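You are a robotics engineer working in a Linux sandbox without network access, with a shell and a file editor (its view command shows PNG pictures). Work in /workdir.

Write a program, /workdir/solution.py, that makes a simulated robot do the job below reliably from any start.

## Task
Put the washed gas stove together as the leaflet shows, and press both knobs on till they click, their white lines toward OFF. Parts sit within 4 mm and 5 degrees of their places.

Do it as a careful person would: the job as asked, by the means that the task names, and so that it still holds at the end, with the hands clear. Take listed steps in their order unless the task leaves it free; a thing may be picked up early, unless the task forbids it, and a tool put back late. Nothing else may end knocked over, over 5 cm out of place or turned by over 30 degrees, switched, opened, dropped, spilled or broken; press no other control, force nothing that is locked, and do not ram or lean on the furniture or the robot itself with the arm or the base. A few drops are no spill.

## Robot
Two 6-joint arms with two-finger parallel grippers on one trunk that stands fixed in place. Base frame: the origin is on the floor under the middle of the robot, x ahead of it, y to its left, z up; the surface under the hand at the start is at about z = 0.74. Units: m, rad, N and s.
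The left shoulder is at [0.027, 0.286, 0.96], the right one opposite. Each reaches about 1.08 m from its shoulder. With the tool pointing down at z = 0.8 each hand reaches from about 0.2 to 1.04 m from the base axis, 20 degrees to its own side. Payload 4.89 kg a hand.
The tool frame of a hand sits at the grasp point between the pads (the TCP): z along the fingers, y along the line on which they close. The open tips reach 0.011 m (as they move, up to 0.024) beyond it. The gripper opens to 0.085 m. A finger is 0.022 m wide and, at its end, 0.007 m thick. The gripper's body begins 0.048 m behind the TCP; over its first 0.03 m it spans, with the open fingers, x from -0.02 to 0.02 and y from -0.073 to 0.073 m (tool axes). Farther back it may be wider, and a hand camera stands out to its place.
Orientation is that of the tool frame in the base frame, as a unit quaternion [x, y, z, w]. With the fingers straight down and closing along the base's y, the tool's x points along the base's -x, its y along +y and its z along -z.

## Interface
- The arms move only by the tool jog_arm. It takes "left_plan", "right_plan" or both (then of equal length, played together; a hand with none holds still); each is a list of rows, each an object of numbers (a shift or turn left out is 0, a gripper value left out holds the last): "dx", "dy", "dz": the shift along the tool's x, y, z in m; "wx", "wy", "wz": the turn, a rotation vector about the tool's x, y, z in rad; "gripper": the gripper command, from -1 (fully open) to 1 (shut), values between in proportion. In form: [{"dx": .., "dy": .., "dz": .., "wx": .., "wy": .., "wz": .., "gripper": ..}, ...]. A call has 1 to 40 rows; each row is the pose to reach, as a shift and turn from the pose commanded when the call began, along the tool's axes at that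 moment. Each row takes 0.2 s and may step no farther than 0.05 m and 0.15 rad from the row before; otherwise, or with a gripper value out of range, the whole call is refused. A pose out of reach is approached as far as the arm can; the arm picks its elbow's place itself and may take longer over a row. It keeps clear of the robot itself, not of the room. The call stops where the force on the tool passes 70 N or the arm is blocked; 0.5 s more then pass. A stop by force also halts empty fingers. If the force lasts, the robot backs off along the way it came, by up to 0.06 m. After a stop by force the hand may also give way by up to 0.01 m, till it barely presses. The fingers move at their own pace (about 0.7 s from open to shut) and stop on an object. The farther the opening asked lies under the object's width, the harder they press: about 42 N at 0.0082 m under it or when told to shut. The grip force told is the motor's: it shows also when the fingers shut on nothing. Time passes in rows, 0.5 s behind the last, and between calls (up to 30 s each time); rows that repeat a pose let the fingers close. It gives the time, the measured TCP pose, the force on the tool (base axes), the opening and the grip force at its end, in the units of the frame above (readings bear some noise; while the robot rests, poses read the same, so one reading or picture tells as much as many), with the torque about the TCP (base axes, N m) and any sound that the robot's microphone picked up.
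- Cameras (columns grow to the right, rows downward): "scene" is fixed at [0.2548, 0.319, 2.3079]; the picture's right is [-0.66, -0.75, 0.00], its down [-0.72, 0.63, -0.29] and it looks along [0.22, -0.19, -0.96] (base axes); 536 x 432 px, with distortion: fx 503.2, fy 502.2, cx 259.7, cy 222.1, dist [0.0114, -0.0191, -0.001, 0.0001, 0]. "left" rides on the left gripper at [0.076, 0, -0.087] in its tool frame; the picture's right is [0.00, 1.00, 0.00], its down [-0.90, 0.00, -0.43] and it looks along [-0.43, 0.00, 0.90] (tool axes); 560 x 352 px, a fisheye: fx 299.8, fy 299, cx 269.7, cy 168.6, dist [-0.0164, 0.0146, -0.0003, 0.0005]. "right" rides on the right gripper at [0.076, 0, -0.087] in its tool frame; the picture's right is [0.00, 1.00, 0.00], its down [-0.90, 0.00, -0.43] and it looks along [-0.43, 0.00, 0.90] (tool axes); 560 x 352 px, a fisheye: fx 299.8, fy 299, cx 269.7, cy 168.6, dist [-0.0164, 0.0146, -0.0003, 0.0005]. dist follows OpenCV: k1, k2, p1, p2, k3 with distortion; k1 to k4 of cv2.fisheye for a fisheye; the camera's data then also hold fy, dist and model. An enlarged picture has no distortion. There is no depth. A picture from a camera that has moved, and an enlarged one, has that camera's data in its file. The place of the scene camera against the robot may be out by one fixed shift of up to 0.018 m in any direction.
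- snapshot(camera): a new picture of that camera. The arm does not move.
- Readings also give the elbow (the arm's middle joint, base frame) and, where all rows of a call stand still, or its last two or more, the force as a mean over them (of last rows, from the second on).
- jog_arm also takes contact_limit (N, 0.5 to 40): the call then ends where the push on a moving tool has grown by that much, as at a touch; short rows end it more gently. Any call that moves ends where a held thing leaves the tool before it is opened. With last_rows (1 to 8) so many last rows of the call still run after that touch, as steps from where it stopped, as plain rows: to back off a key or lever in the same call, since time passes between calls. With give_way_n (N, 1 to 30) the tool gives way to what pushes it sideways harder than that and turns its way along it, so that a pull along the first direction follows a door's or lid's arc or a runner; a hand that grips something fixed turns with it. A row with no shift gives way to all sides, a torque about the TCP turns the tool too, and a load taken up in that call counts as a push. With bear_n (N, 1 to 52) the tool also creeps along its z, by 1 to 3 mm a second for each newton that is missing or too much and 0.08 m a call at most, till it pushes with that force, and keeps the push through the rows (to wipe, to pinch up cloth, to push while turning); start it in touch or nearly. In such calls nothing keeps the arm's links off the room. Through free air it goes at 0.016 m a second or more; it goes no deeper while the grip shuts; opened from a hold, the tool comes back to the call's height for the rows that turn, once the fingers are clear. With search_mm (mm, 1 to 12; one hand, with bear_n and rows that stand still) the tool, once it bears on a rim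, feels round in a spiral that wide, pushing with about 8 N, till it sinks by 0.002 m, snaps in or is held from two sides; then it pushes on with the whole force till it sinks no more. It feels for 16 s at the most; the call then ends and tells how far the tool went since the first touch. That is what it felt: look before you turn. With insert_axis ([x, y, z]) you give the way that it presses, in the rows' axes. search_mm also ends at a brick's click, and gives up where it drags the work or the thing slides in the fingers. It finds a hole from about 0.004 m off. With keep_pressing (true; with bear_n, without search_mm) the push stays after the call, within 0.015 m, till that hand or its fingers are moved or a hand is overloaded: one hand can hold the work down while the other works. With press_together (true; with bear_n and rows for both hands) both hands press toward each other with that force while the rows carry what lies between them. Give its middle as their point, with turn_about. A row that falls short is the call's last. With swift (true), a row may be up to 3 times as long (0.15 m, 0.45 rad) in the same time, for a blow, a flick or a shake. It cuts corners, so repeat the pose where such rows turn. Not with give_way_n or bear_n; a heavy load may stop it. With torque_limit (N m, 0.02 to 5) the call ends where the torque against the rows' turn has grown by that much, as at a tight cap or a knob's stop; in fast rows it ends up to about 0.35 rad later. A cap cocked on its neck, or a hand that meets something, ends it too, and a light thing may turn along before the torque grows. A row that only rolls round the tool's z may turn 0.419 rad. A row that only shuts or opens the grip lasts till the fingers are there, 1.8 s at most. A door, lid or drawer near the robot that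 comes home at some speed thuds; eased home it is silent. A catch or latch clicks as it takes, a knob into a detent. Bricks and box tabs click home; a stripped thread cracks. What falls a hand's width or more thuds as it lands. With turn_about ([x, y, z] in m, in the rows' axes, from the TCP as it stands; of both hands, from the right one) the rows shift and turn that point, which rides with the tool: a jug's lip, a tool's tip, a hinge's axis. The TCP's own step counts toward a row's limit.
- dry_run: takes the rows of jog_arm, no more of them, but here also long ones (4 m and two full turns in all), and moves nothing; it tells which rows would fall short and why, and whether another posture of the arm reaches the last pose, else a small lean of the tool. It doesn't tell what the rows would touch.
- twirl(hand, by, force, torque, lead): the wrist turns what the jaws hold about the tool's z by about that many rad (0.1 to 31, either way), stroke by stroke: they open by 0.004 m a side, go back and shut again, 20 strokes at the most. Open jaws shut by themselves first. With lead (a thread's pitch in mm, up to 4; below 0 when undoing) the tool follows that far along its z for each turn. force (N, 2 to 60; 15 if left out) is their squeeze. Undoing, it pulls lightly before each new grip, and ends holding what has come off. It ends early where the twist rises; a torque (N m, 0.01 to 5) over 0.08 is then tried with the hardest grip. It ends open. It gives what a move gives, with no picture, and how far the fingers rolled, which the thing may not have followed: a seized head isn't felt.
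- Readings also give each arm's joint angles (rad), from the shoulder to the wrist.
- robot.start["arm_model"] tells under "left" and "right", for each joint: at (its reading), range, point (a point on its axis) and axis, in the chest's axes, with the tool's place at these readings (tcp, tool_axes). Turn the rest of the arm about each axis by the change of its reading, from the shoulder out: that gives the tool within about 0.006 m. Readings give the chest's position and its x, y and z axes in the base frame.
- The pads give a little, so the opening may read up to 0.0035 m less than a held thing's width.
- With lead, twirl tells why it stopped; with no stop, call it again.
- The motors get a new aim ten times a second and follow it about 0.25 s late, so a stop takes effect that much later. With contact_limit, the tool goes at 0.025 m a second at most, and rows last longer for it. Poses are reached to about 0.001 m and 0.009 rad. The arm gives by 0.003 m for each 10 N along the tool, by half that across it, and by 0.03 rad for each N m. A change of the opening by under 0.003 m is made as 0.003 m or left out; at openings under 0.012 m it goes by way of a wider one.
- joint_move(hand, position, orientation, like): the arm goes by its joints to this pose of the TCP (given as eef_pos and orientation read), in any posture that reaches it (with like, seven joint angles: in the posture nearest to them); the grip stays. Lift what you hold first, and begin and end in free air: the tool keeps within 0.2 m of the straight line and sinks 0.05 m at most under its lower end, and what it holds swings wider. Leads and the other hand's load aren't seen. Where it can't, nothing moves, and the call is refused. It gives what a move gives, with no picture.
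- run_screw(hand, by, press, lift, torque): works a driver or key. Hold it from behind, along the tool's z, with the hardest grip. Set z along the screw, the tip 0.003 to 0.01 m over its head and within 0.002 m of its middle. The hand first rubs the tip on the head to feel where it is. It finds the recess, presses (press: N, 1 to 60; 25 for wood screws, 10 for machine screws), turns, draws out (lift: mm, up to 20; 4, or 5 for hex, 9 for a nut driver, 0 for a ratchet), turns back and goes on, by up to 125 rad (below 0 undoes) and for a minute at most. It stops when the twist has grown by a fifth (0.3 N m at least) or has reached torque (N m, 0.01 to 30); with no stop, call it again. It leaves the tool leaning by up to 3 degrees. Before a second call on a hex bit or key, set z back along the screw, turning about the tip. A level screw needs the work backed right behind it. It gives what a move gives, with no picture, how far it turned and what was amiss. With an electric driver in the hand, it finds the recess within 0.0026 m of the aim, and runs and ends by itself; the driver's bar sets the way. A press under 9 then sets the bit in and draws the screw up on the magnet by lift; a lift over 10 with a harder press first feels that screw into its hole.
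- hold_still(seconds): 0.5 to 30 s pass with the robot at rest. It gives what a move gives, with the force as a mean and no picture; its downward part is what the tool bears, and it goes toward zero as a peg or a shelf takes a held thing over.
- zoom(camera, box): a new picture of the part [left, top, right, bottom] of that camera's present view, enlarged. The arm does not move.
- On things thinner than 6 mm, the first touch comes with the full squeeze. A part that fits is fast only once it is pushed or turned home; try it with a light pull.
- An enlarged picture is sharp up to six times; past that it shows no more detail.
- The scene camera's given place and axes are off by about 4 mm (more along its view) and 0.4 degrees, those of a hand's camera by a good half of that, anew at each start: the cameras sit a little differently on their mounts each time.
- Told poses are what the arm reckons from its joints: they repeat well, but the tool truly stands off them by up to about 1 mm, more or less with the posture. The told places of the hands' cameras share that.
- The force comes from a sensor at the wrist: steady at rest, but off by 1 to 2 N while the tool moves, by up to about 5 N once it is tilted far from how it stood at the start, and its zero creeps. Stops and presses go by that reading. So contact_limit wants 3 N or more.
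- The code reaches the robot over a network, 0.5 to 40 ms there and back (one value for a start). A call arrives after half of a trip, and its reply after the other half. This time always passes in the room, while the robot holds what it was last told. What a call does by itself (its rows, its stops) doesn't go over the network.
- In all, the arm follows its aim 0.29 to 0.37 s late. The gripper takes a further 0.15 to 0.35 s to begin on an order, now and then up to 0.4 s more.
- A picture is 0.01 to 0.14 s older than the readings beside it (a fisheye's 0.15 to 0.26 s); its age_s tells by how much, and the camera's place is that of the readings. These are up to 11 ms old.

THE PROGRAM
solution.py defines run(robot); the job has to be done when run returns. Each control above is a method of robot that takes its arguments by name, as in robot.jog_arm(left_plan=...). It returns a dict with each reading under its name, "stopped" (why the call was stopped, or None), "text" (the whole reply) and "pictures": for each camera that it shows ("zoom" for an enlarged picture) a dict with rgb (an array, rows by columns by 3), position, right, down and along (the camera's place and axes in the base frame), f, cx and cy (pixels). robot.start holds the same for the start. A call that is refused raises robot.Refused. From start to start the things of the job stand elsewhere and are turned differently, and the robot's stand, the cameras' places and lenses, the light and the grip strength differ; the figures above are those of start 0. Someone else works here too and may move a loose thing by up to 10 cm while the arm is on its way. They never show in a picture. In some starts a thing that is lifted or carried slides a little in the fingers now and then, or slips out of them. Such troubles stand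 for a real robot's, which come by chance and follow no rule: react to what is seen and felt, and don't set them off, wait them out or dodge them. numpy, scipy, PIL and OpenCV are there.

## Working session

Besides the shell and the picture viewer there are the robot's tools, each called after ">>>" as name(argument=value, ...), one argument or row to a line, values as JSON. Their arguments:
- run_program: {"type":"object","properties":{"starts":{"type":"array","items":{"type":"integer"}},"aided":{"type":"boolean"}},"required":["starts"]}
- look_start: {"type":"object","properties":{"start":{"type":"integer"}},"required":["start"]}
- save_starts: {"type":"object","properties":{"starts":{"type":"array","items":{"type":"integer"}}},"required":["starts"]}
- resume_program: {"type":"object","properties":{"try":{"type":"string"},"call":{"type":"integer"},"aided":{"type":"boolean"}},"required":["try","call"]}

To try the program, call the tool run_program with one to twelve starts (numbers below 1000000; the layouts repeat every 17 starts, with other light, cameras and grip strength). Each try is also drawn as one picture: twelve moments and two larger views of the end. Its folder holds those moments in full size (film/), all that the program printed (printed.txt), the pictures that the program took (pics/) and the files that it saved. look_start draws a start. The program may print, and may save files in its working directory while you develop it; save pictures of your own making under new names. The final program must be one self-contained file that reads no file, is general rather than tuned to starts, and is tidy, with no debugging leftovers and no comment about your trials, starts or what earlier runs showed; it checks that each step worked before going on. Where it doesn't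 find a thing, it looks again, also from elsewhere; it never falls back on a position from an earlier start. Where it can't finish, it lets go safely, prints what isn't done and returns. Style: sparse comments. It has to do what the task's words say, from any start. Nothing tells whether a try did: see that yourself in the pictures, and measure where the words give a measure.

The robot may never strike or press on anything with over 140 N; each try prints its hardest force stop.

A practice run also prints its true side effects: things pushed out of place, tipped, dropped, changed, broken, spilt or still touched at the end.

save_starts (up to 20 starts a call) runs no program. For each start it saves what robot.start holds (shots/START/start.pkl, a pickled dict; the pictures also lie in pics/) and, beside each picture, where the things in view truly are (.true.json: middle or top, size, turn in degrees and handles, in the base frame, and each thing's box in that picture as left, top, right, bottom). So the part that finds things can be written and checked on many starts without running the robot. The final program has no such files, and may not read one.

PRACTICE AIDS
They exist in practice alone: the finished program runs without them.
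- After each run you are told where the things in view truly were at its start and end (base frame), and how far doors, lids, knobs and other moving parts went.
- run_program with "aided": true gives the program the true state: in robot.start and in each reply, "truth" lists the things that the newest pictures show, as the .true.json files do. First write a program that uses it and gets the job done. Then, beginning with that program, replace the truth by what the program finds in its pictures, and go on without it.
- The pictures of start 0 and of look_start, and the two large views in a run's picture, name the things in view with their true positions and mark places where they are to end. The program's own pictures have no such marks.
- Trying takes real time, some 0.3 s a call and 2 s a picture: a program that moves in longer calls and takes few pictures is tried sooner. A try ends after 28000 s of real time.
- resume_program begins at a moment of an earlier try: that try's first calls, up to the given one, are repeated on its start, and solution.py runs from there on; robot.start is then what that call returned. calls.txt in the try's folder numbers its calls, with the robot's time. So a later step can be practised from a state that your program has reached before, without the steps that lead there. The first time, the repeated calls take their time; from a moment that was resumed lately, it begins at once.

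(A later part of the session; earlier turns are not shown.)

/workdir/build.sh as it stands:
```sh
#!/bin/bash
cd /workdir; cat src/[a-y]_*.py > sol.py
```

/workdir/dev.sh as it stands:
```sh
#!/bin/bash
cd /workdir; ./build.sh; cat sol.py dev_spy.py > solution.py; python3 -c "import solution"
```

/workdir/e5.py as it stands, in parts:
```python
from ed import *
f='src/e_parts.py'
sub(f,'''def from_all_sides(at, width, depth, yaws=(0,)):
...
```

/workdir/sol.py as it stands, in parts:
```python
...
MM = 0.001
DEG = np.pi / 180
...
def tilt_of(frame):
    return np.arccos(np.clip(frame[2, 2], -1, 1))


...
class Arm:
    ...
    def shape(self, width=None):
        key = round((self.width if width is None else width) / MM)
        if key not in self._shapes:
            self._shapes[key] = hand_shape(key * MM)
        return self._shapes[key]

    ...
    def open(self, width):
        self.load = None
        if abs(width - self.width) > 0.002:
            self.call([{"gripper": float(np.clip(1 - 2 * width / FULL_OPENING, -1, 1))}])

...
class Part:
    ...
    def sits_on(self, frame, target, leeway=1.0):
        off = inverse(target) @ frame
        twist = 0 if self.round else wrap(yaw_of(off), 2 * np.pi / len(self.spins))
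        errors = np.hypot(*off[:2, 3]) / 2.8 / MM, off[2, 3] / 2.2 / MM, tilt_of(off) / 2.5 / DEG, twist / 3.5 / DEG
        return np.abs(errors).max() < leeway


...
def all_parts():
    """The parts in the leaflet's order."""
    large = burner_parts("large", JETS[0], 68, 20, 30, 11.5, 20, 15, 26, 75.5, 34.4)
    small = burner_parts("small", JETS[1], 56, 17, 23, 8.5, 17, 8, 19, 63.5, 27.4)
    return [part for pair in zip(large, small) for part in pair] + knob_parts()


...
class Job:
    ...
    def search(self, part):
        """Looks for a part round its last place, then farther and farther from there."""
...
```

View /workdir/v/s1027.png

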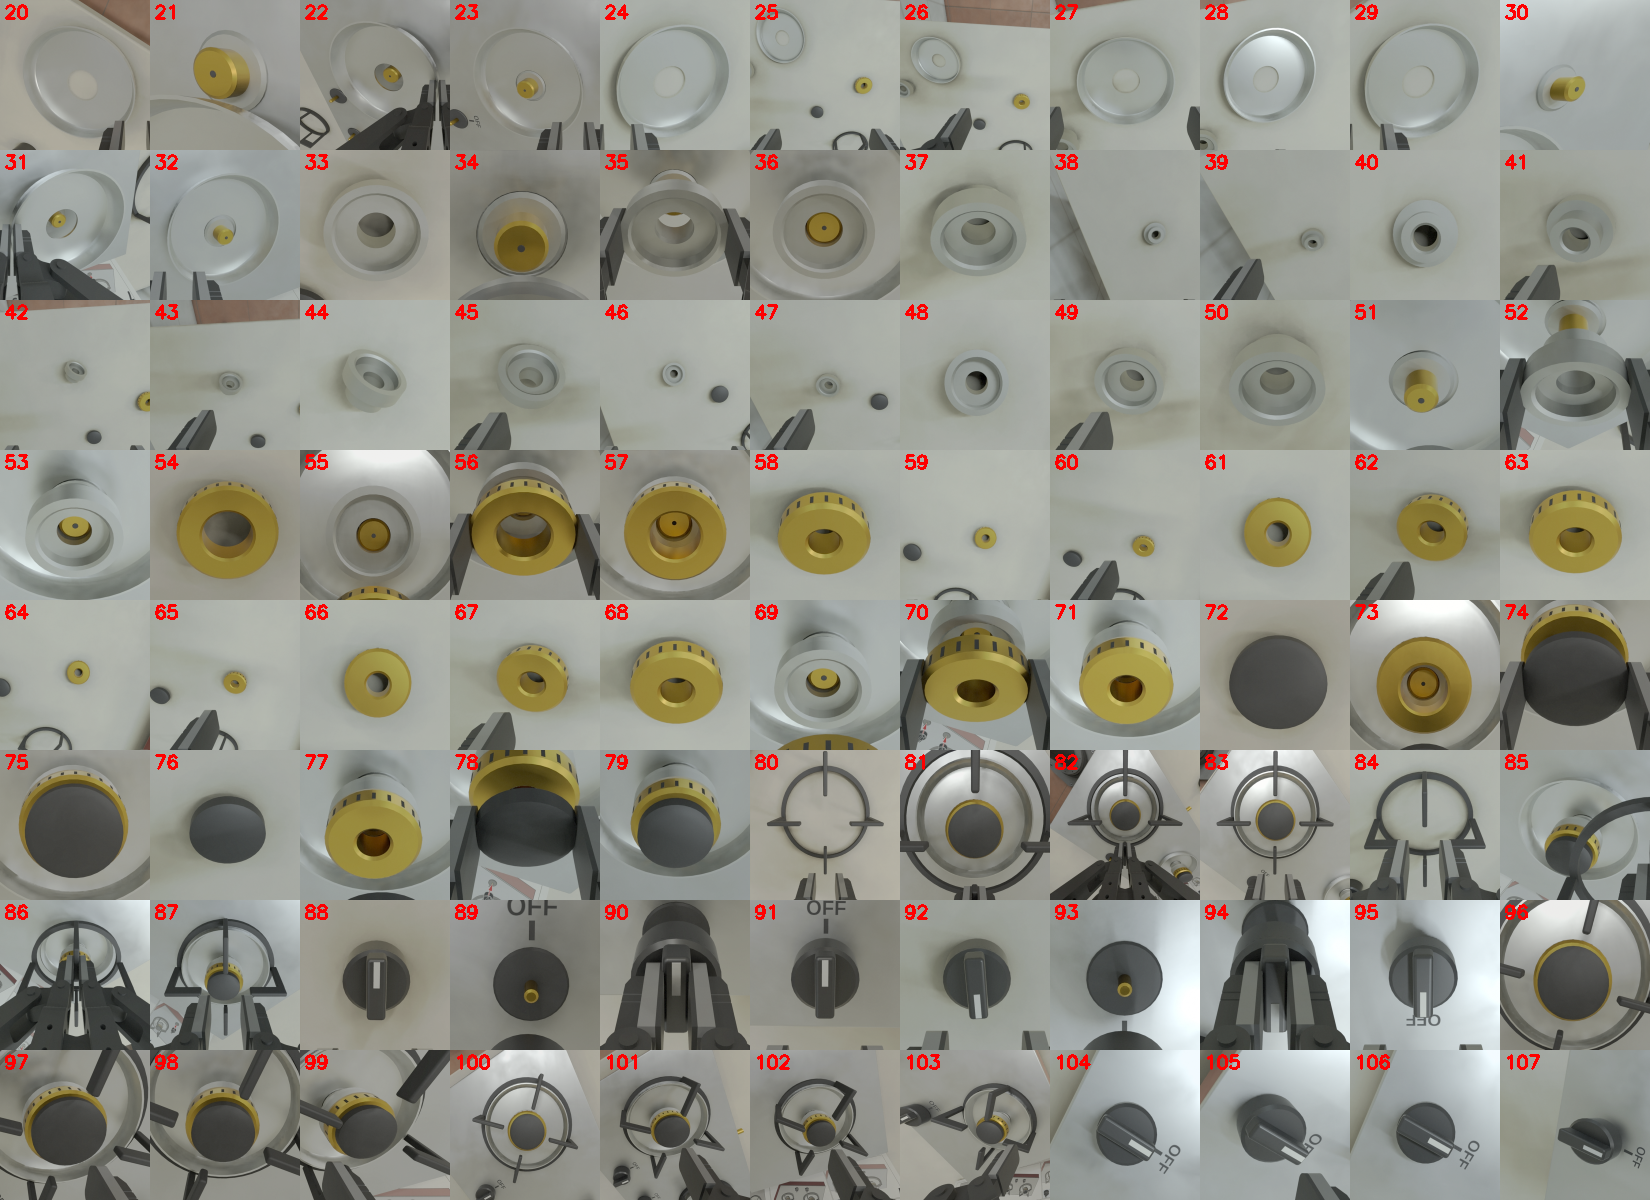

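View /workdir/v/s1028.png

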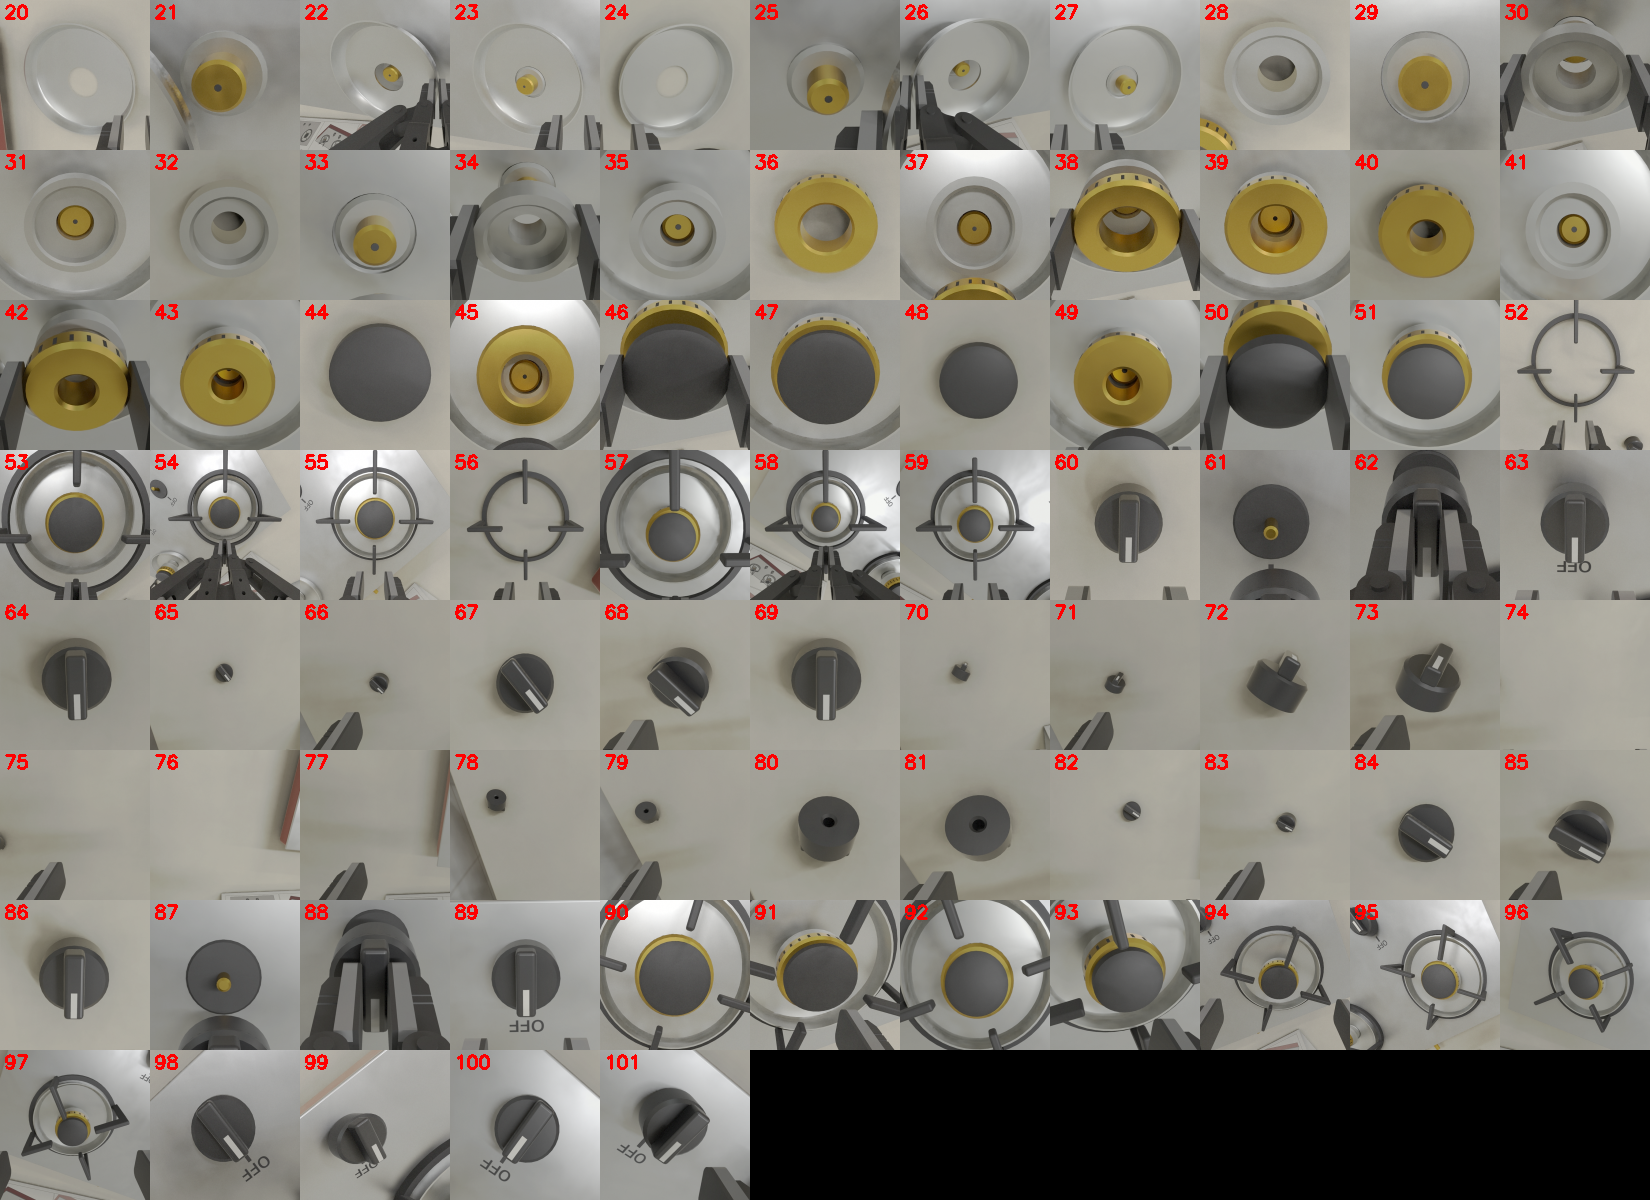

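View /workdir/v/s1026.png

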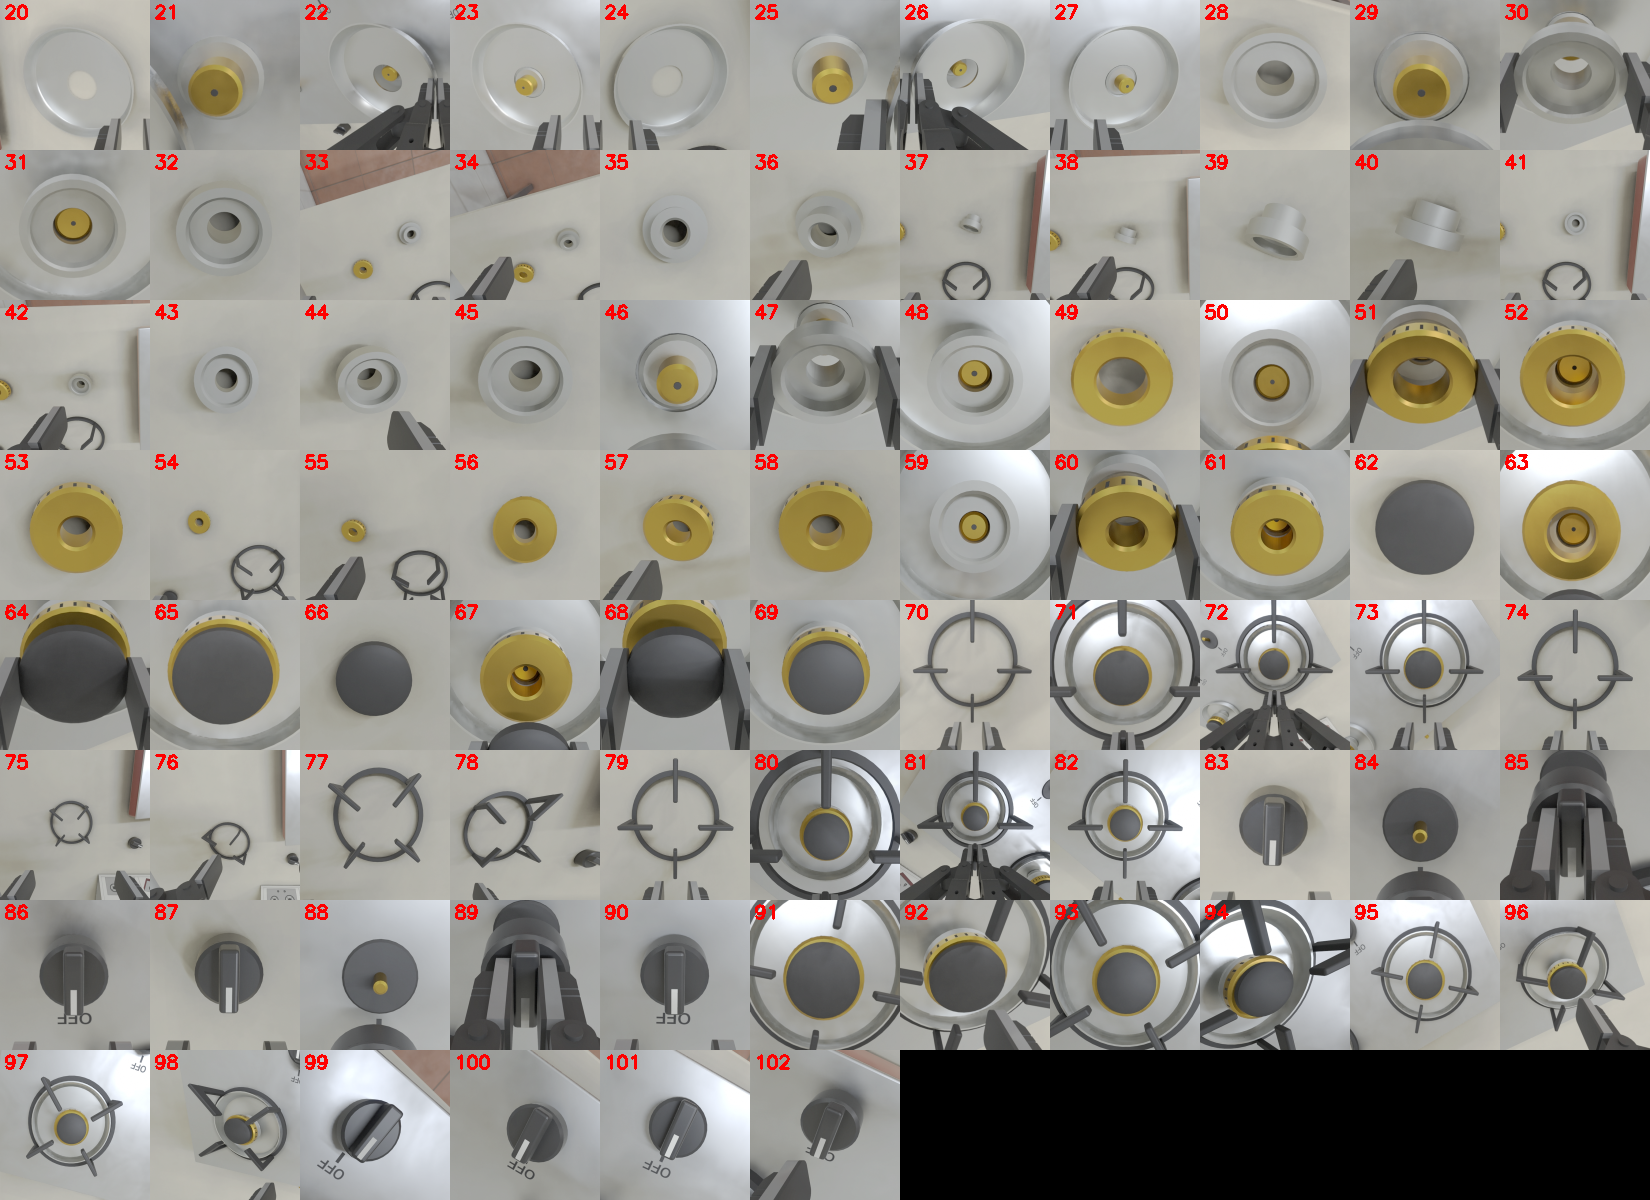

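View /workdir/v/s1035.png

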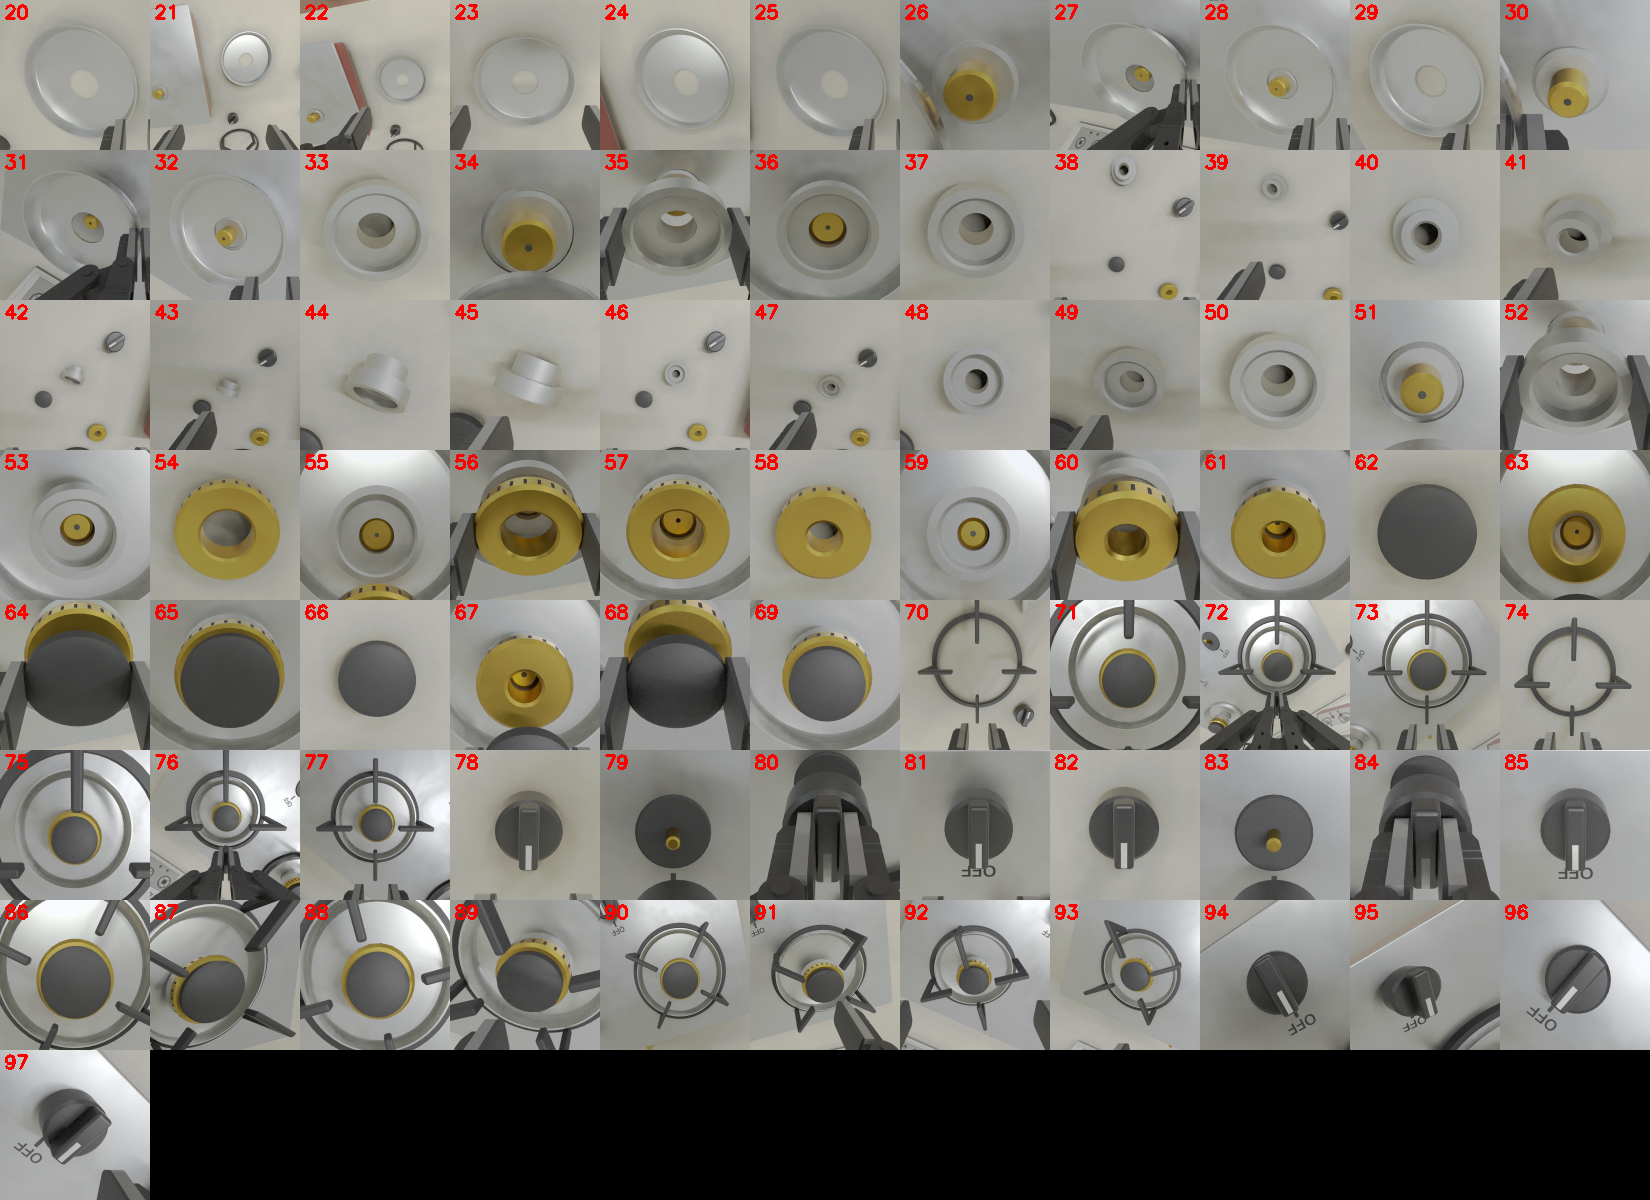

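```bash
cd /workdir; cp solution.py bak/final_candidate_1.py; grep -h "slipped" runs/02[4-9]_*/log.txt runs/03*/log.txt | grep "!!" | sed 's/.*Setback the //; s/ slipped.*//' | sort | uniq -c; ./dev.sh
```

```text
      1 large burner cap
      1 large flame ring
      1 large pan support
      1 small burner cap
      2 small burner's knob
      1 small drip pan
```

>>> run_program(
  starts=[1026,1027,1028,1035],
  aided=true,
)

```text
start 1026: the program ran to its end; ended at 612 s after 339 calls; force stops 0; side effects: none; picture: runs/038_start1026/film.png
truly, at the start (base frame, m): gas stove middle [0.695, -0.091, 0.783], turned -88.0 degrees; large drip pan middle [0.664, 0.251, 0.748], turned -91.0 degrees; large burner base middle [0.567, 0.435, 0.753], turned 107.0 degrees; large flame ring middle [0.834, 0.526, 0.749], turned 128.0 degrees; large burner cap middle [0.877, 0.431, 0.748], turned -114.0 degrees; large pan support middle [0.872, 0.256, 0.771], turned -82.0 degrees; small drip pan middle [0.665, -0.441, 0.748], turned 60.0 degrees; small burner base middle [0.584, -0.57, 0.753], turned 141.0 degrees; small flame ring middle [0.678, -0.62, 0.749], turned 32.0 degrees; small burner cap middle [0.861, -0.697, 0.748], turned -179.0 degrees; small pan support middle [0.823, -0.467, 0.771], turned -179.0 degrees; stove knob middle [0.669, 0.389, 0.754], turned 146.0 degrees; stove knob middle [0.911, -0.279, 0.754], turned -26.0 degrees
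truly, at the end (base frame, m): gas stove middle [0.695, -0.091, 0.783], turned -88.0 degrees; large drip pan middle [0.709, 0.028, 0.816], turned -114.0 degrees; large burner base middle [0.709, 0.028, 0.825], turned 65.0 degrees; large flame ring middle [0.709, 0.027, 0.84], turned 85.0 degrees; large burner cap middle [0.708, 0.027, 0.85], turned -156.0 degrees; large pan support middle [0.71, 0.028, 0.84], turned -88.0 degrees; small drip pan middle [0.717, -0.208, 0.816], turned 93.0 degrees; small burner base middle [0.716, -0.208, 0.825], turned 175.0 degrees; small flame ring middle [0.716, -0.208, 0.84], turned 66.0 degrees; small burner cap middle [0.716, -0.208, 0.85], turned -146.0 degrees; small pan support middle [0.717, -0.207, 0.84], turned -87.0 degrees; stove knob middle [0.583, -0.042, 0.825], turned -88.0 degrees; stove knob middle [0.587, -0.146, 0.825], turned -88.0 degrees
The stove is put together.

start 1027: the program ran to its end; ended at 644 s after 346 calls; force stops 0; side effects: none; picture: runs/038_start1027/film.png
truly, at the start (base frame, m): gas stove middle [0.729, 0.09, 0.783], turned 1.0 degrees; large drip pan middle [0.548, 0.354, 0.748], turned 28.0 degrees; large burner base middle [0.65, 0.553, 0.753], turned -44.0 degrees; large flame ring middle [0.859, 0.601, 0.749], turned 20.0 degrees; large burner cap middle [0.742, 0.541, 0.748], turned 73.0 degrees; large pan support middle [0.904, 0.357, 0.771], turned 81.0 degrees; small drip pan middle [0.588, -0.447, 0.748], turned -80.0 degrees; small burner base middle [0.635, -0.597, 0.753], turned 116.0 degrees; small flame ring middle [0.661, -0.28, 0.749], turned -46.0 degrees; small burner cap middle [0.752, -0.406, 0.748], turned -29.0 degrees; small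 pan support middle [0.887, -0.283, 0.771], turned -71.0 degrees; stove knob middle [0.71, 0.317, 0.754], turned 30.0 degrees; stove knob middle [0.961, -0.459, 0.754], turned -60.0 degrees
truly, at the end (base frame, m): gas stove middle [0.73, 0.09, 0.783], turned 1.0 degrees; large drip pan middle [0.611, 0.107, 0.816], turned -3.0 degrees; large burner base middle [0.611, 0.107, 0.825], turned -89.0 degrees; large flame ring middle [0.612, 0.107, 0.84], turned -9.0 degrees; large burner cap middle [0.612, 0.107, 0.85], turned 43.0 degrees; large pan support middle [0.611, 0.106, 0.84], turned 1.0 degrees; small drip pan middle [0.847, 0.11, 0.816], turned -64.0 degrees; small burner base middle [0.848, 0.11, 0.825], turned 177.0 degrees; small flame ring middle [0.848, 0.11, 0.84], turned -15.0 degrees; small burner cap middle [0.849, 0.111, 0.85], turned 19.0 degrees; small pan support middle [0.847, 0.111, 0.84], turned 1.0 degrees; stove knob middle [0.679, -0.02, 0.825], turned 1.0 degrees; stove knob middle [0.783, -0.019, 0.825], turned 0.0 degrees
The stove is put together.

start 1028: the program ran to its end; ended at 848 s after 411 calls; force stops 0; side effects: none; picture: runs/038_start1028/film.png
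truly, at the start (base frame, m): gas stove middle [0.645, 0.01, 0.783], turned -88.0 degrees; large drip pan middle [0.533, 0.338, 0.748], turned 172.0 degrees; large burner base middle [0.524, 0.512, 0.753], turned 175.0 degrees; large flame ring middle [0.609, 0.495, 0.749], turned -107.0 degrees; large burner cap middle [0.634, 0.617, 0.748], turned 158.0 degrees; large pan support middle [0.843, 0.369, 0.771], turned -102.0 degrees; small drip pan middle [0.575, -0.359, 0.748], turned -84.0 degrees; small burner base middle [0.512, -0.466, 0.753], turned 171.0 degrees; small flame ring middle [0.933, -0.378, 0.749], turned 26.0 degrees; small burner cap middle [0.588, -0.488, 0.748], turned -155.0 degrees; small pan support middle [0.735, -0.353, 0.771], turned 71.0 degrees; stove knob middle [0.912, 0.57, 0.754], turned 1.0 degrees; stove knob middle [0.801, -0.494, 0.754], turned -57.0 degrees
truly, at the end (base frame, m): gas stove middle [0.645, 0.01, 0.783], turned -88.0 degrees; large drip pan middle [0.661, 0.128, 0.816], turned 159.0 degrees; large burner base middle [0.66, 0.128, 0.825], turned 132.0 degrees; large flame ring middle [0.66, 0.129, 0.84], turned -136.0 degrees; large burner cap middle [0.661, 0.129, 0.85], turned 114.0 degrees; large pan support middle [0.661, 0.128, 0.84], turned -179.0 degrees; small drip pan middle [0.667, -0.108, 0.816], turned -68.0 degrees; small burner base middle [0.667, -0.108, 0.825], turned -146.0 degrees; small flame ring middle [0.667, -0.109, 0.84], turned 13.0 degrees; small burner cap middle [0.668, -0.108, 0.85], turned -122.0 degrees; small pan support middle [0.668, -0.108, 0.84], turned 91.0 degrees; stove knob middle [0.534, 0.059, 0.825], turned -88.0 degrees; stove knob middle [0.537, -0.045, 0.825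], turned -89.0 degrees
The stove is put together.

start 1035: the program ran to its end; ended at 762 s after 366 calls; force stops 0; side effects: none; picture: runs/038_start1035/film.png
truly, at the start (base frame, m): gas stove middle [0.679, 0.04, 0.783], turned -92.0 degrees; large drip pan middle [0.662, 0.416, 0.748], turned 177.0 degrees; large burner base middle [0.593, 0.624, 0.753], turned 120.0 degrees; large flame ring middle [0.713, 0.574, 0.749], turned 80.0 degrees; large burner cap middle [0.854, 0.593, 0.748], turned -174.0 degrees; large pan support middle [0.972, 0.342, 0.771], turned 4.0 degrees; small drip pan middle [0.595, -0.565, 0.748], turned -111.0 degrees; small burner base middle [0.629, -0.445, 0.753], turned 15.0 degrees; small flame ring middle [0.808, -0.303, 0.749], turned -15.0 degrees; small burner cap middle [0.733, -0.438, 0.748], turned -97.0 degrees; small pan support middle [0.926, -0.344, 0.771], turned 179.0 degrees; stove knob middle [0.843, 0.332, 0.754], turned -139.0 degrees; stove knob middle [0.604, -0.299, 0.754], turned -143.0 degrees
truly, at the end (base frame, m): gas stove middle [0.679, 0.04, 0.783], turned -92.0 degrees; large drip pan middle [0.702, 0.158, 0.816], turned 144.0 degrees; large burner base middle [0.702, 0.157, 0.825], turned 73.0 degrees; large flame ring middle [0.702, 0.157, 0.84], turned 87.0 degrees; large burner cap middle [0.703, 0.157, 0.85], turned 152.0 degrees; large pan support middle [0.702, 0.158, 0.84], turned 177.0 degrees; small drip pan middle [0.694, -0.078, 0.816], turned -69.0 degrees; small burner base middle [0.694, -0.079, 0.825], turned 42.0 degrees; small flame ring middle [0.694, -0.079, 0.84], turned -3.0 degrees; small burner cap middle [0.695, -0.079, 0.85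], turned -69.0 degrees; small pan support middle [0.695, -0.08, 0.84], turned -92.0 degrees; stove knob middle [0.572, 0.096, 0.825], turned -92.0 degrees; stove knob middle [0.568, -0.008, 0.825], turned -92.0 degrees
The stove is put together.
```

```bash
cd /workdir; cp sol.py solution.py; for d in runs/038_*; do echo == $d; grep -E -B2 "!!" $d/log.txt | cut -c1-230;  grep -E "FOUND|laid" $d/log.txt | cut -c1-130; done
```

```text
== runs/038_start1026
== runs/038_start1027
[76 p28 147s]   inserted (-0.5 -0.2 0.7)
[79 p29 151s]   check 0.87 n462 (-0.8 -0.4 0.7) (-0.1 0.1 0.0) err(-1.0 0.2 0.7) tilt 0.2/0
[91 p30 174s] !! pick_up Setback missed the large burner base lastfit 0.91
[101 p34 201s] FOUND large burner base (672.8 624.7 753.0) tilt 0 err(-0.2 -0.3 0.0) tilt 0.0/0
== runs/038_start1028
[209 p54 382s]   inserted (0.5 -0.1 -0.2)
[212 p55 386s]   check 0.88 n493 (1.1 -0.1 -0.3) (-0.1 -0.1 -0.2) err(1.0 0.2 -1.0) tilt 0.2/0 dyaw 0.2
[222 p56 406s] !! pick_up Setback missed the small pan support lastfit 0.84
--
[264 p65 513s] STOP stopped in row 19 (left hand): the held thing left the tool; the commanded pose is now the measured one [array([0.783, 0.385, 0.933])]
[264 p65 513s] SOUND heard thud
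[264 p65 513s] !! go Setback the large burner's knob slipped out of the fingers lastfit 0.78
[232 p60 449s] FOUND small pan support (652.0 -324.3 771.3) tilt 0 err(-0.0 -0.3 0.3) tilt 0.0/0 dyaw 0.3
[274 p69 558s] FOUND large burner's knob (812.8 426.9 754.0) tilt 0 err(-0.2 0.9 0.0) tilt 0.0/0 dyaw 0.3
[342 p85 708s] FOUND small burner cap (666.2 -109.4 850.7) tilt 4 err(0.2 -0.4 0.7) tilt 4.1/0
== runs/038_start1035
[104 p34 199s]   inserted (-0.4 0.0 0.1)
[107 p35 203s]   check 0.84 n551 (-0.0 -0.4 0.2) (-0.1 -0.0 -0.0) err(0.8 0.2 0.2) tilt 0.1/0
[118 p36 222s] !! pick_up Setback missed the large flame ring lastfit 0.91
--
[135 p41 277s] PICK large flame ring left cost 0.6/0.0 roll (1.8 6.3) w 59.3 fit 0.92 err(-0.3 0.4 0.0) tilt 0.0/0 off (0.2 -0.5 0.5)
[136 p41 281s] STOP stopped in row 14 (left hand): the held thing left the tool; the commanded pose is now the measured one [array([0.723, 0.492, 0.86 ])]
[136 p41 281s] !! go Setback the large flame ring slipped out of the fingers lastfit 0.92
--
[238 p62 483s] STOP stopped in row 13 (left hand): the held thing left the tool; the commanded pose is now the measured one [array([0.914, 0.344, 0.944])]
[238 p62 483s] SOUND heard thud
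[238 p62 483s] !! go Setback the large pan support slipped out of the fingers lastfit 0.81
[128 p40 265s] FOUND large flame ring (709.6 665.5 749.0) tilt 0 err(-0.4 0.5 0.0) tilt 0.0/0
[146 p45 324s] FOUND large flame ring (714.0 521.7 749.0) tilt 0 err(-0.0 0.7 0.0) tilt 0.0/0
[249 p66 530s] FOUND large pan support (959.4 327.1 771.3) tilt 0 err(0.4 0.1 0.3) tilt 0.0/0 dyaw 0.4
```

```bash
cd /workdir; tail -42 runs/038_start1028/log.txt | cut -c1-220; python3 - <<'EOF'
import glob,re,collections
import numpy as np
d=collections.defaultdict(list)
for f in sorted(glob.glob('runs/0[23]*/log.txt')):
    for l in open(f):
        m=re.search(r'confirm (.*) (\d\.\d\d) \((.*?)\) \((.*?)\)',l)
        if m: d[m.group(1)].append([float(m.group(2))]+[float(x) for x in (m.group(3)+' '+m.group(4)).split()]+[f.split('/')[1]])
for k,v in d.items():
    a=np.array([x[:-1] for x in v]); print(k,len(a),'min score',np.sort(a[:,0])[:4],'xy',np.sort(np.hypot(a[:,1],a[:,2]))[-3:].round(1),'z',np.sort(np.abs(a[:,3]))[-3:],'tilt',np.sort(a[:,4])[-5:])
EOF
```

```text
[270 p67 524s]   cands 4 ['lknob 0.81 (813.2 426.0 754.0) t0', 'lknob 0.78 (813.4 426.7 754.0) t0'] cpu 118
[274 p69 558s]   close (812.8 426.9 754.0) lknob 0.72 t0;
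[274 p69 558s] FOUND large burner's knob (812.8 426.9 754.0) tilt 0 err(-0.2 0.9 0.0) tilt 0.0/0 dyaw 0.3
[281 p70 575s] PICK large burner's knob left cost 1.0/0.0 roll (-57.6 -25.5) w 10.1 fit 0.79 err(0.3 -0.3 -1.0) tilt 0.0/0 dyaw 0.4 off (-0.3 0.1 0.3)
[283 p71 584s]   seat 0.72 n374 (0.0 -1.9 0.0) view (25.1 0.6 36.1)
[285 p72 586s]   load 0.73 n348 shift (-0.5 0.7 0.1) turn (-0.2 0.1 0.2) err(0.8 -0.1 -0.4) tilt 0.2/0 dyaw -0.4
[287 p72 589s]   feel True (0.2 0.2 2.7) [ 0.9 -0.9  1.3]
[287 p72 589s]   inserted (0.2 0.4 1.2)
[290 p72 596s] SOUND heard snap
[293 p72 599s]   press True [ 0. -0.  4.]
[296 p73 603s]   check 0.80 n363 (0.4 0.1 -0.4) (0.1 0.0 0.1) err(0.4 -0.0 -1.4) tilt 0.1/0 dyaw -0.5
[306 p74 622s] PICK small burner's knob right cost 1.0/0.0 roll (-48.8 24.0) w 10.1 fit 0.75 err(-0.5 0.1 -1.0) tilt 0.0/0 dyaw -0.2 off (0.5 -0.3 -0.2)
[308 p75 631s]   seat 0.79 n394 (0.3 0.0 0.0) view (25.1 0.8 35.4)
[310 p76 633s]   load 0.73 n356 shift (-0.3 -0.4 -0.4) turn (0.0 0.3 -0.6) err(0.5 0.2 0.1) tilt 0.5/0 dyaw 0.7
[312 p76 636s]   feel True (0.1 0.3 3.1) [-0.4 -0.8  0. ]
[312 p76 636s]   inserted (0.1 0.1 1.6)
[315 p76 643s] SOUND heard snap
[319 p76 647s]   press True [-1. -1.  2.]
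[322 p77 651s]   check 0.82 n377 (-0.5 -0.4 0.6) (-0.3 0.5 -0.6) err(-0.5 -0.4 -0.4) tilt 0.6/0 dyaw -0.2
[328 p79 662s]   confirm large burner cap 0.89 (0.2 0.1 0.4) (1.1 -0.0)
[334 p81 674s]   confirm small burner cap 0.75 (0.5 1.0 0.7) (4.0 0.0)
[338 p83 679s]   cands 3 ['scap 0.96 (665.7 -109.5 850.5) t1', 'scap 0.70 (666.1 -109.4 850.1) t10'] cpu 148
[342 p85 708s]   close (666.1 -109.4 850.1) scap 0.70 t10; scap 0.29 t76;
[342 p85 708s]   close (666.2 -109.4 850.7) scap 0.80 t4;
[342 p85 708s] FOUND small burner cap (666.2 -109.4 850.7) tilt 4 err(0.2 -0.4 0.7) tilt 4.1/0
[347 p87 720s]   confirm large pan support 0.74 (-0.1 0.0 -0.1) (0.2 -0.1)
[352 p89 730s]   confirm small pan support 0.63 (-0.5 -0.1 -0.4) (0.2 0.0)
[357 p91 741s]   confirm large burner's knob 0.64 (0.1 -0.2 -0.2) (0.7 -0.5)
[362 p93 752s]   confirm small burner's knob 0.59 (0.1 -0.4 0.3) (0.7 0.3)
[370 p93 767s] PICK small burner cap right cost 2.7/0.0 roll (17.5 14.6) w 37.2 fit 0.59 err(0.2 -0.4 0.7) tilt 4.1/0 off (-0.2 0.2 1.1)
[372 p94 769s]   seat 0.76 n753 (0.7 -2.0 0.0) view (25.1 0.5 86.9)
[374 p95 773s]   load 0.84 n178 shift (0.5 0.7 -0.5) turn (-0.7 3.5 0.0) err(-0.2 0.0 0.8) tilt 3.4/4
[376 p95 776s]   feel True (0.1 0.5 2.8) [0.2 0.  0.7]
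[376 p95 776s]   inserted (0.1 0.4 1.3)
[379 p96 780s]   check 0.94 n172 (-0.1 0.2 1.2) (-0.1 -0.1 -0.0) err(-0.3 -0.3 1.2) tilt 0.1/0
[384 p98 790s]   confirm large burner cap 0.95 (-0.1 0.1 0.4) (0.3 -0.0)
[390 p100 801s]   confirm small burner cap 0.80 (-0.1 0.2 1.3) (1.1 -0.0)
[395 p102 813s]   confirm large pan support 0.82 (-0.2 -0.2 0.0) (0.2 -0.0)
[400 p104 823s]   confirm small pan support 0.75 (-0.3 0.2 0.1) (0.2 0.1)
[405 p106 834s]   confirm large burner's knob 0.74 (0.4 0.1 0.1) (0.8 -0.4)
[410 p108 844s]   confirm small burner's knob 0.64 (-0.1 -0.3 0.9) (0.1 1.0)
[411 p108 848s] END cpu 160
large burner cap 21 min score [0.69 0.79 0.84 0.86] xy [0.4 0.4 0.6] z [1.2 1.3 1.3] tilt [0.8 0.9 1.1 1.4 1.7]
small burner cap 21 min score [0.72 0.72 0.75 0.75] xy [1.  1.1 2.1] z [1.3 1.4 2. ] tilt [1.5 1.6 1.8 2.3 4. ]
large pan support 21 min score [0.65 0.65 0.72 0.73] xy [0.6 0.7 0.7] z [0.7 0.8 1.3] tilt [0.3 0.3 0.3 0.4 0.4]
small pan support 21 min score [0.63 0.66 0.72 0.73] xy [0.6 0.6 0.7] z [0.8 1.  1. ] tilt [0.3 0.4 0.4 0.5 0.9]
large burner's knob 21 min score [0.58 0.6  0.64 0.68] xy [0.6 1.6 1.8] z [0.8 0.9 0.9] tilt [0.6 0.6 0.7 0.8 0.9]
small burner's knob 22 min score [0.59 0.62 0.64 0.69] xy [1.  1.1 2.3] z [1.  1.4 1.7] tilt [0.6 0.7 0.7 0.9 0.9]
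```

```bash
cd /workdir; ls runs/036_start1028/pics/*_zoom.png | sed -n '64,82p' | xargs -n1 basename | tr '\n' ' '; echo; awk 'NR>=255 && NR<=325' runs/036_start1028/calls.txt | tr '\n' ';'; cat > solution.py <<'EOF'
import numpy as np
def run(robot):
    r=robot.start
    print(r['time'],r['right_eef_pos'],r['right_orientation'],r['right_width'],r.get('heard'),r.get('stopped'))
    r=robot.snapshot(camera='scene')
    print([(t['centre'],t['tilt']) for t in r.get('truth',[]) if 'knob' in t['name']])
EOF
```

```text
311_zoom.png 322_zoom.png 325_zoom.png 328_zoom.png 330_zoom.png 333_zoom.png 342_zoom.png 345_zoom.png 347_zoom.png 350_zoom.png 365_zoom.png 367_zoom.png 369_zoom.png 371_zoom.png 374_zoom.png 376_zoom.png 378_zoom.png 380_zoom.png 396_zoom.png 
255 473.9 s jog_arm;256 473.9 s zoom;257 475.4 s jog_arm;258 476.4 s jog_arm;259 477.5 s jog_arm;260 478.6 s jog_arm;261 480.4 s jog_arm;262 482.6 s jog_arm;263 484.9 s jog_arm;264 487.1 s jog_arm;265 488.2 s jog_arm;266 489.2 s jog_arm;267 490.3 s jog_arm;268 492.0 s jog_arm;269 494.5 s jog_arm;270 494.5 s zoom;271 498.4 s jog_arm;272 502.3 s jog_arm;273 503.6 s jog_arm;274 503.6 s zoom;275 506.5 s jog_arm;276 507.8 s jog_arm;277 508.8 s jog_arm;278 509.9 s jog_arm;279 512.5 s jog_arm;280 513.8 s jog_arm;281 516.0 s jog_arm;282 518.3 s jog_arm;283 521.4 s jog_arm;284 523.0 s jog_arm;285 523.0 s zoom;286 525.6 s jog_arm;287 525.6 s zoom;288 556.2 s jog_arm;289 556.2 s zoom;290 559.2 s jog_arm;291 559.2 s zoom;292 565.0 s jog_arm;293 566.7 s jog_arm;294 566.7 s zoom;295 569.6 s jog_arm;296 570.9 s jog_arm;297 573.6 s jog_arm;298 574.8 s jog_arm;299 577.7 s jog_arm;300 580.0 s jog_arm;301 582.9 s jog_arm;302 584.8 s jog_arm;303 584.8 s zoom;304 587.3 s jog_arm;305 587.3 s zoom;306 618.1 s jog_arm;307 618.1 s zoom;308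 620.4 s jog_arm;309 620.4 s zoom;310 627.7 s jog_arm;311 631.2 s jog_arm;312 632.6 s jog_arm;313 633.9 s jog_arm;314 634.9 s jog_arm;315 636.0 s jog_arm;316 637.0 s jog_arm;317 639.7 s jog_arm;318 641.6 s jog_arm;319 648.3 s jog_arm;320 650.6 s jog_arm;321 653.7 s jog_arm;322 655.4 s jog_arm;323 655.4 s zoom;324 657.9 s jog_arm;325 657.9 s zoom;
```

>>> resume_program(
  try="036_start1028",
  call=319,
  aided=true,
)

```text
start 1028: the program ran to its end; ended at 648 s after 1 calls; force stops 0; side effects: none; picture: runs/039_start1028/film.png
truly, at the start (base frame, m): gas stove middle [0.645, 0.01, 0.783], turned -88.0 degrees; large drip pan middle [0.533, 0.338, 0.748], turned 172.0 degrees; large burner base middle [0.524, 0.512, 0.753], turned 175.0 degrees; large flame ring middle [0.609, 0.495, 0.749], turned -107.0 degrees; large burner cap middle [0.634, 0.617, 0.748], turned 158.0 degrees; large pan support middle [0.843, 0.369, 0.771], turned -102.0 degrees; small drip pan middle [0.575, -0.359, 0.748], turned -84.0 degrees; small burner base middle [0.512, -0.466, 0.753], turned 171.0 degrees; small flame ring middle [0.933, -0.378, 0.749], turned 26.0 degrees; small burner cap middle [0.588, -0.488, 0.748], turned -155.0 degrees; small pan support middle [0.735, -0.353, 0.771], turned 71.0 degrees; stove knob middle [0.912, 0.57, 0.754], turned 1.0 degrees; stove knob middle [0.801, -0.494, 0.754], turned -57.0 degrees
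truly, at the end (base frame, m): gas stove middle [0.645, 0.01, 0.783], turned -88.0 degrees; large drip pan middle [0.661, 0.127, 0.816], turned 158.0 degrees; large burner base middle [0.66, 0.129, 0.825], turned 141.0 degrees; large flame ring middle [0.66, 0.129, 0.84], turned -137.0 degrees; large burner cap middle [0.66, 0.129, 0.85], turned 113.0 degrees; large pan support middle [0.66, 0.127, 0.84], turned -178.0 degrees; small drip pan middle [0.667, -0.108, 0.816], turned -67.0 degrees; small burner base middle [0.667, -0.108, 0.825], turned -148.0 degrees; small flame ring middle [0.667, -0.109, 0.84], turned 13.0 degrees; small burner cap middle [0.667, -0.109, 0.85], turned -125.0 degrees; small pan support middle [0.667, -0.108, 0.84], turned 91.0 degrees; stove knob middle [0.534, 0.059, 0.825], turned -88.0 degrees; stove knob middle [0.684, -0.618, 0.764], turned 126.0 degrees; leaflet middle [0.984, -0.098, 0.873], turned -80.0 degrees
648.3 [0.6809, -0.4377, 0.8476] [-0.208, 0.935, -0.164, 0.235] 0.0 thud stopped in row 29 (right hand): the held thing left the tool; the commanded pose is now the measured one
[([0.534, 0.059, 0.825], 0), ([0.684, -0.618, 0.764], 106)]
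```

```bash
cd /workdir; grep -n -A7 "def sits_on" src/e_parts.py; python3 - <<'EOF'
p='src/e_parts.py'; s=open(p).read()
old="""        errors = np.hypot(*off[:2, 3]) / 2.8 / MM, off[2, 3] / 2.2 / MM, tilt_of(off) / 2.5 / DEG, twist / 3.5 / DEG
"""
new="""        tilt = tilt_of(off) / max(2.5 * DEG, 1.3 * MM / self.shape.radius)  # A small part's tilt is harder to see.
        errors = np.hypot(*off[:2, 3]) / 2.8 / MM, off[2, 3] / 2.2 / MM, tilt, twist / 3.5 / DEG
"""
if old in s: open(p,'w').write(s.replace(old,new))
EOF
./build.sh; cp sol.py solution.py; python3 -c "
import solution as s
for p in s.all_parts(): print(p.name, round(max(2.5*s.DEG,1.3*s.MM/p.shape.radius)/s.DEG,1))"; diff bak/final_candidate_1.py solution.py; awk 'length>120' solution.py | wc -l
```

```text
42:    def sits_on(self, frame, target, leeway=1.0):
43-        off = inverse(target) @ frame
44-        twist = 0 if self.round else wrap(yaw_of(off), 2 * np.pi / len(self.spins))
45-        errors = np.hypot(*off[:2, 3]) / 2.8 / MM, off[2, 3] / 2.2 / MM, tilt_of(off) / 2.5 / DEG, twist / 3.5 / DEG
46-        return np.abs(errors).max() < leeway
47-
48-
49-LEANS = (0, 8, 16, 24)
large drip pan 2.5
small drip pan 2.5
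large burner base 2.5
small burner base 3.2
large flame ring 2.5
small flame ring 3.2
large burner cap 2.9
small burner cap 3.9
large pan support 2.5
small pan support 2.5
large burner's knob 4.1
small burner's knob 4.1
914c914,915
<         errors = np.hypot(*off[:2, 3]) / 2.8 / MM, off[2, 3] / 2.2 / MM, tilt_of(off) / 2.5 / DEG, twist / 3.5 / DEG
---
>         tilt = tilt_of(off) / max(2.5 * DEG, 1.3 * MM / self.shape.radius)  # A small part's tilt is harder to see.
>         errors = np.hypot(*off[:2, 3]) / 2.8 / MM, off[2, 3] / 2.2 / MM, tilt, twist / 3.5 / DEG
0
```

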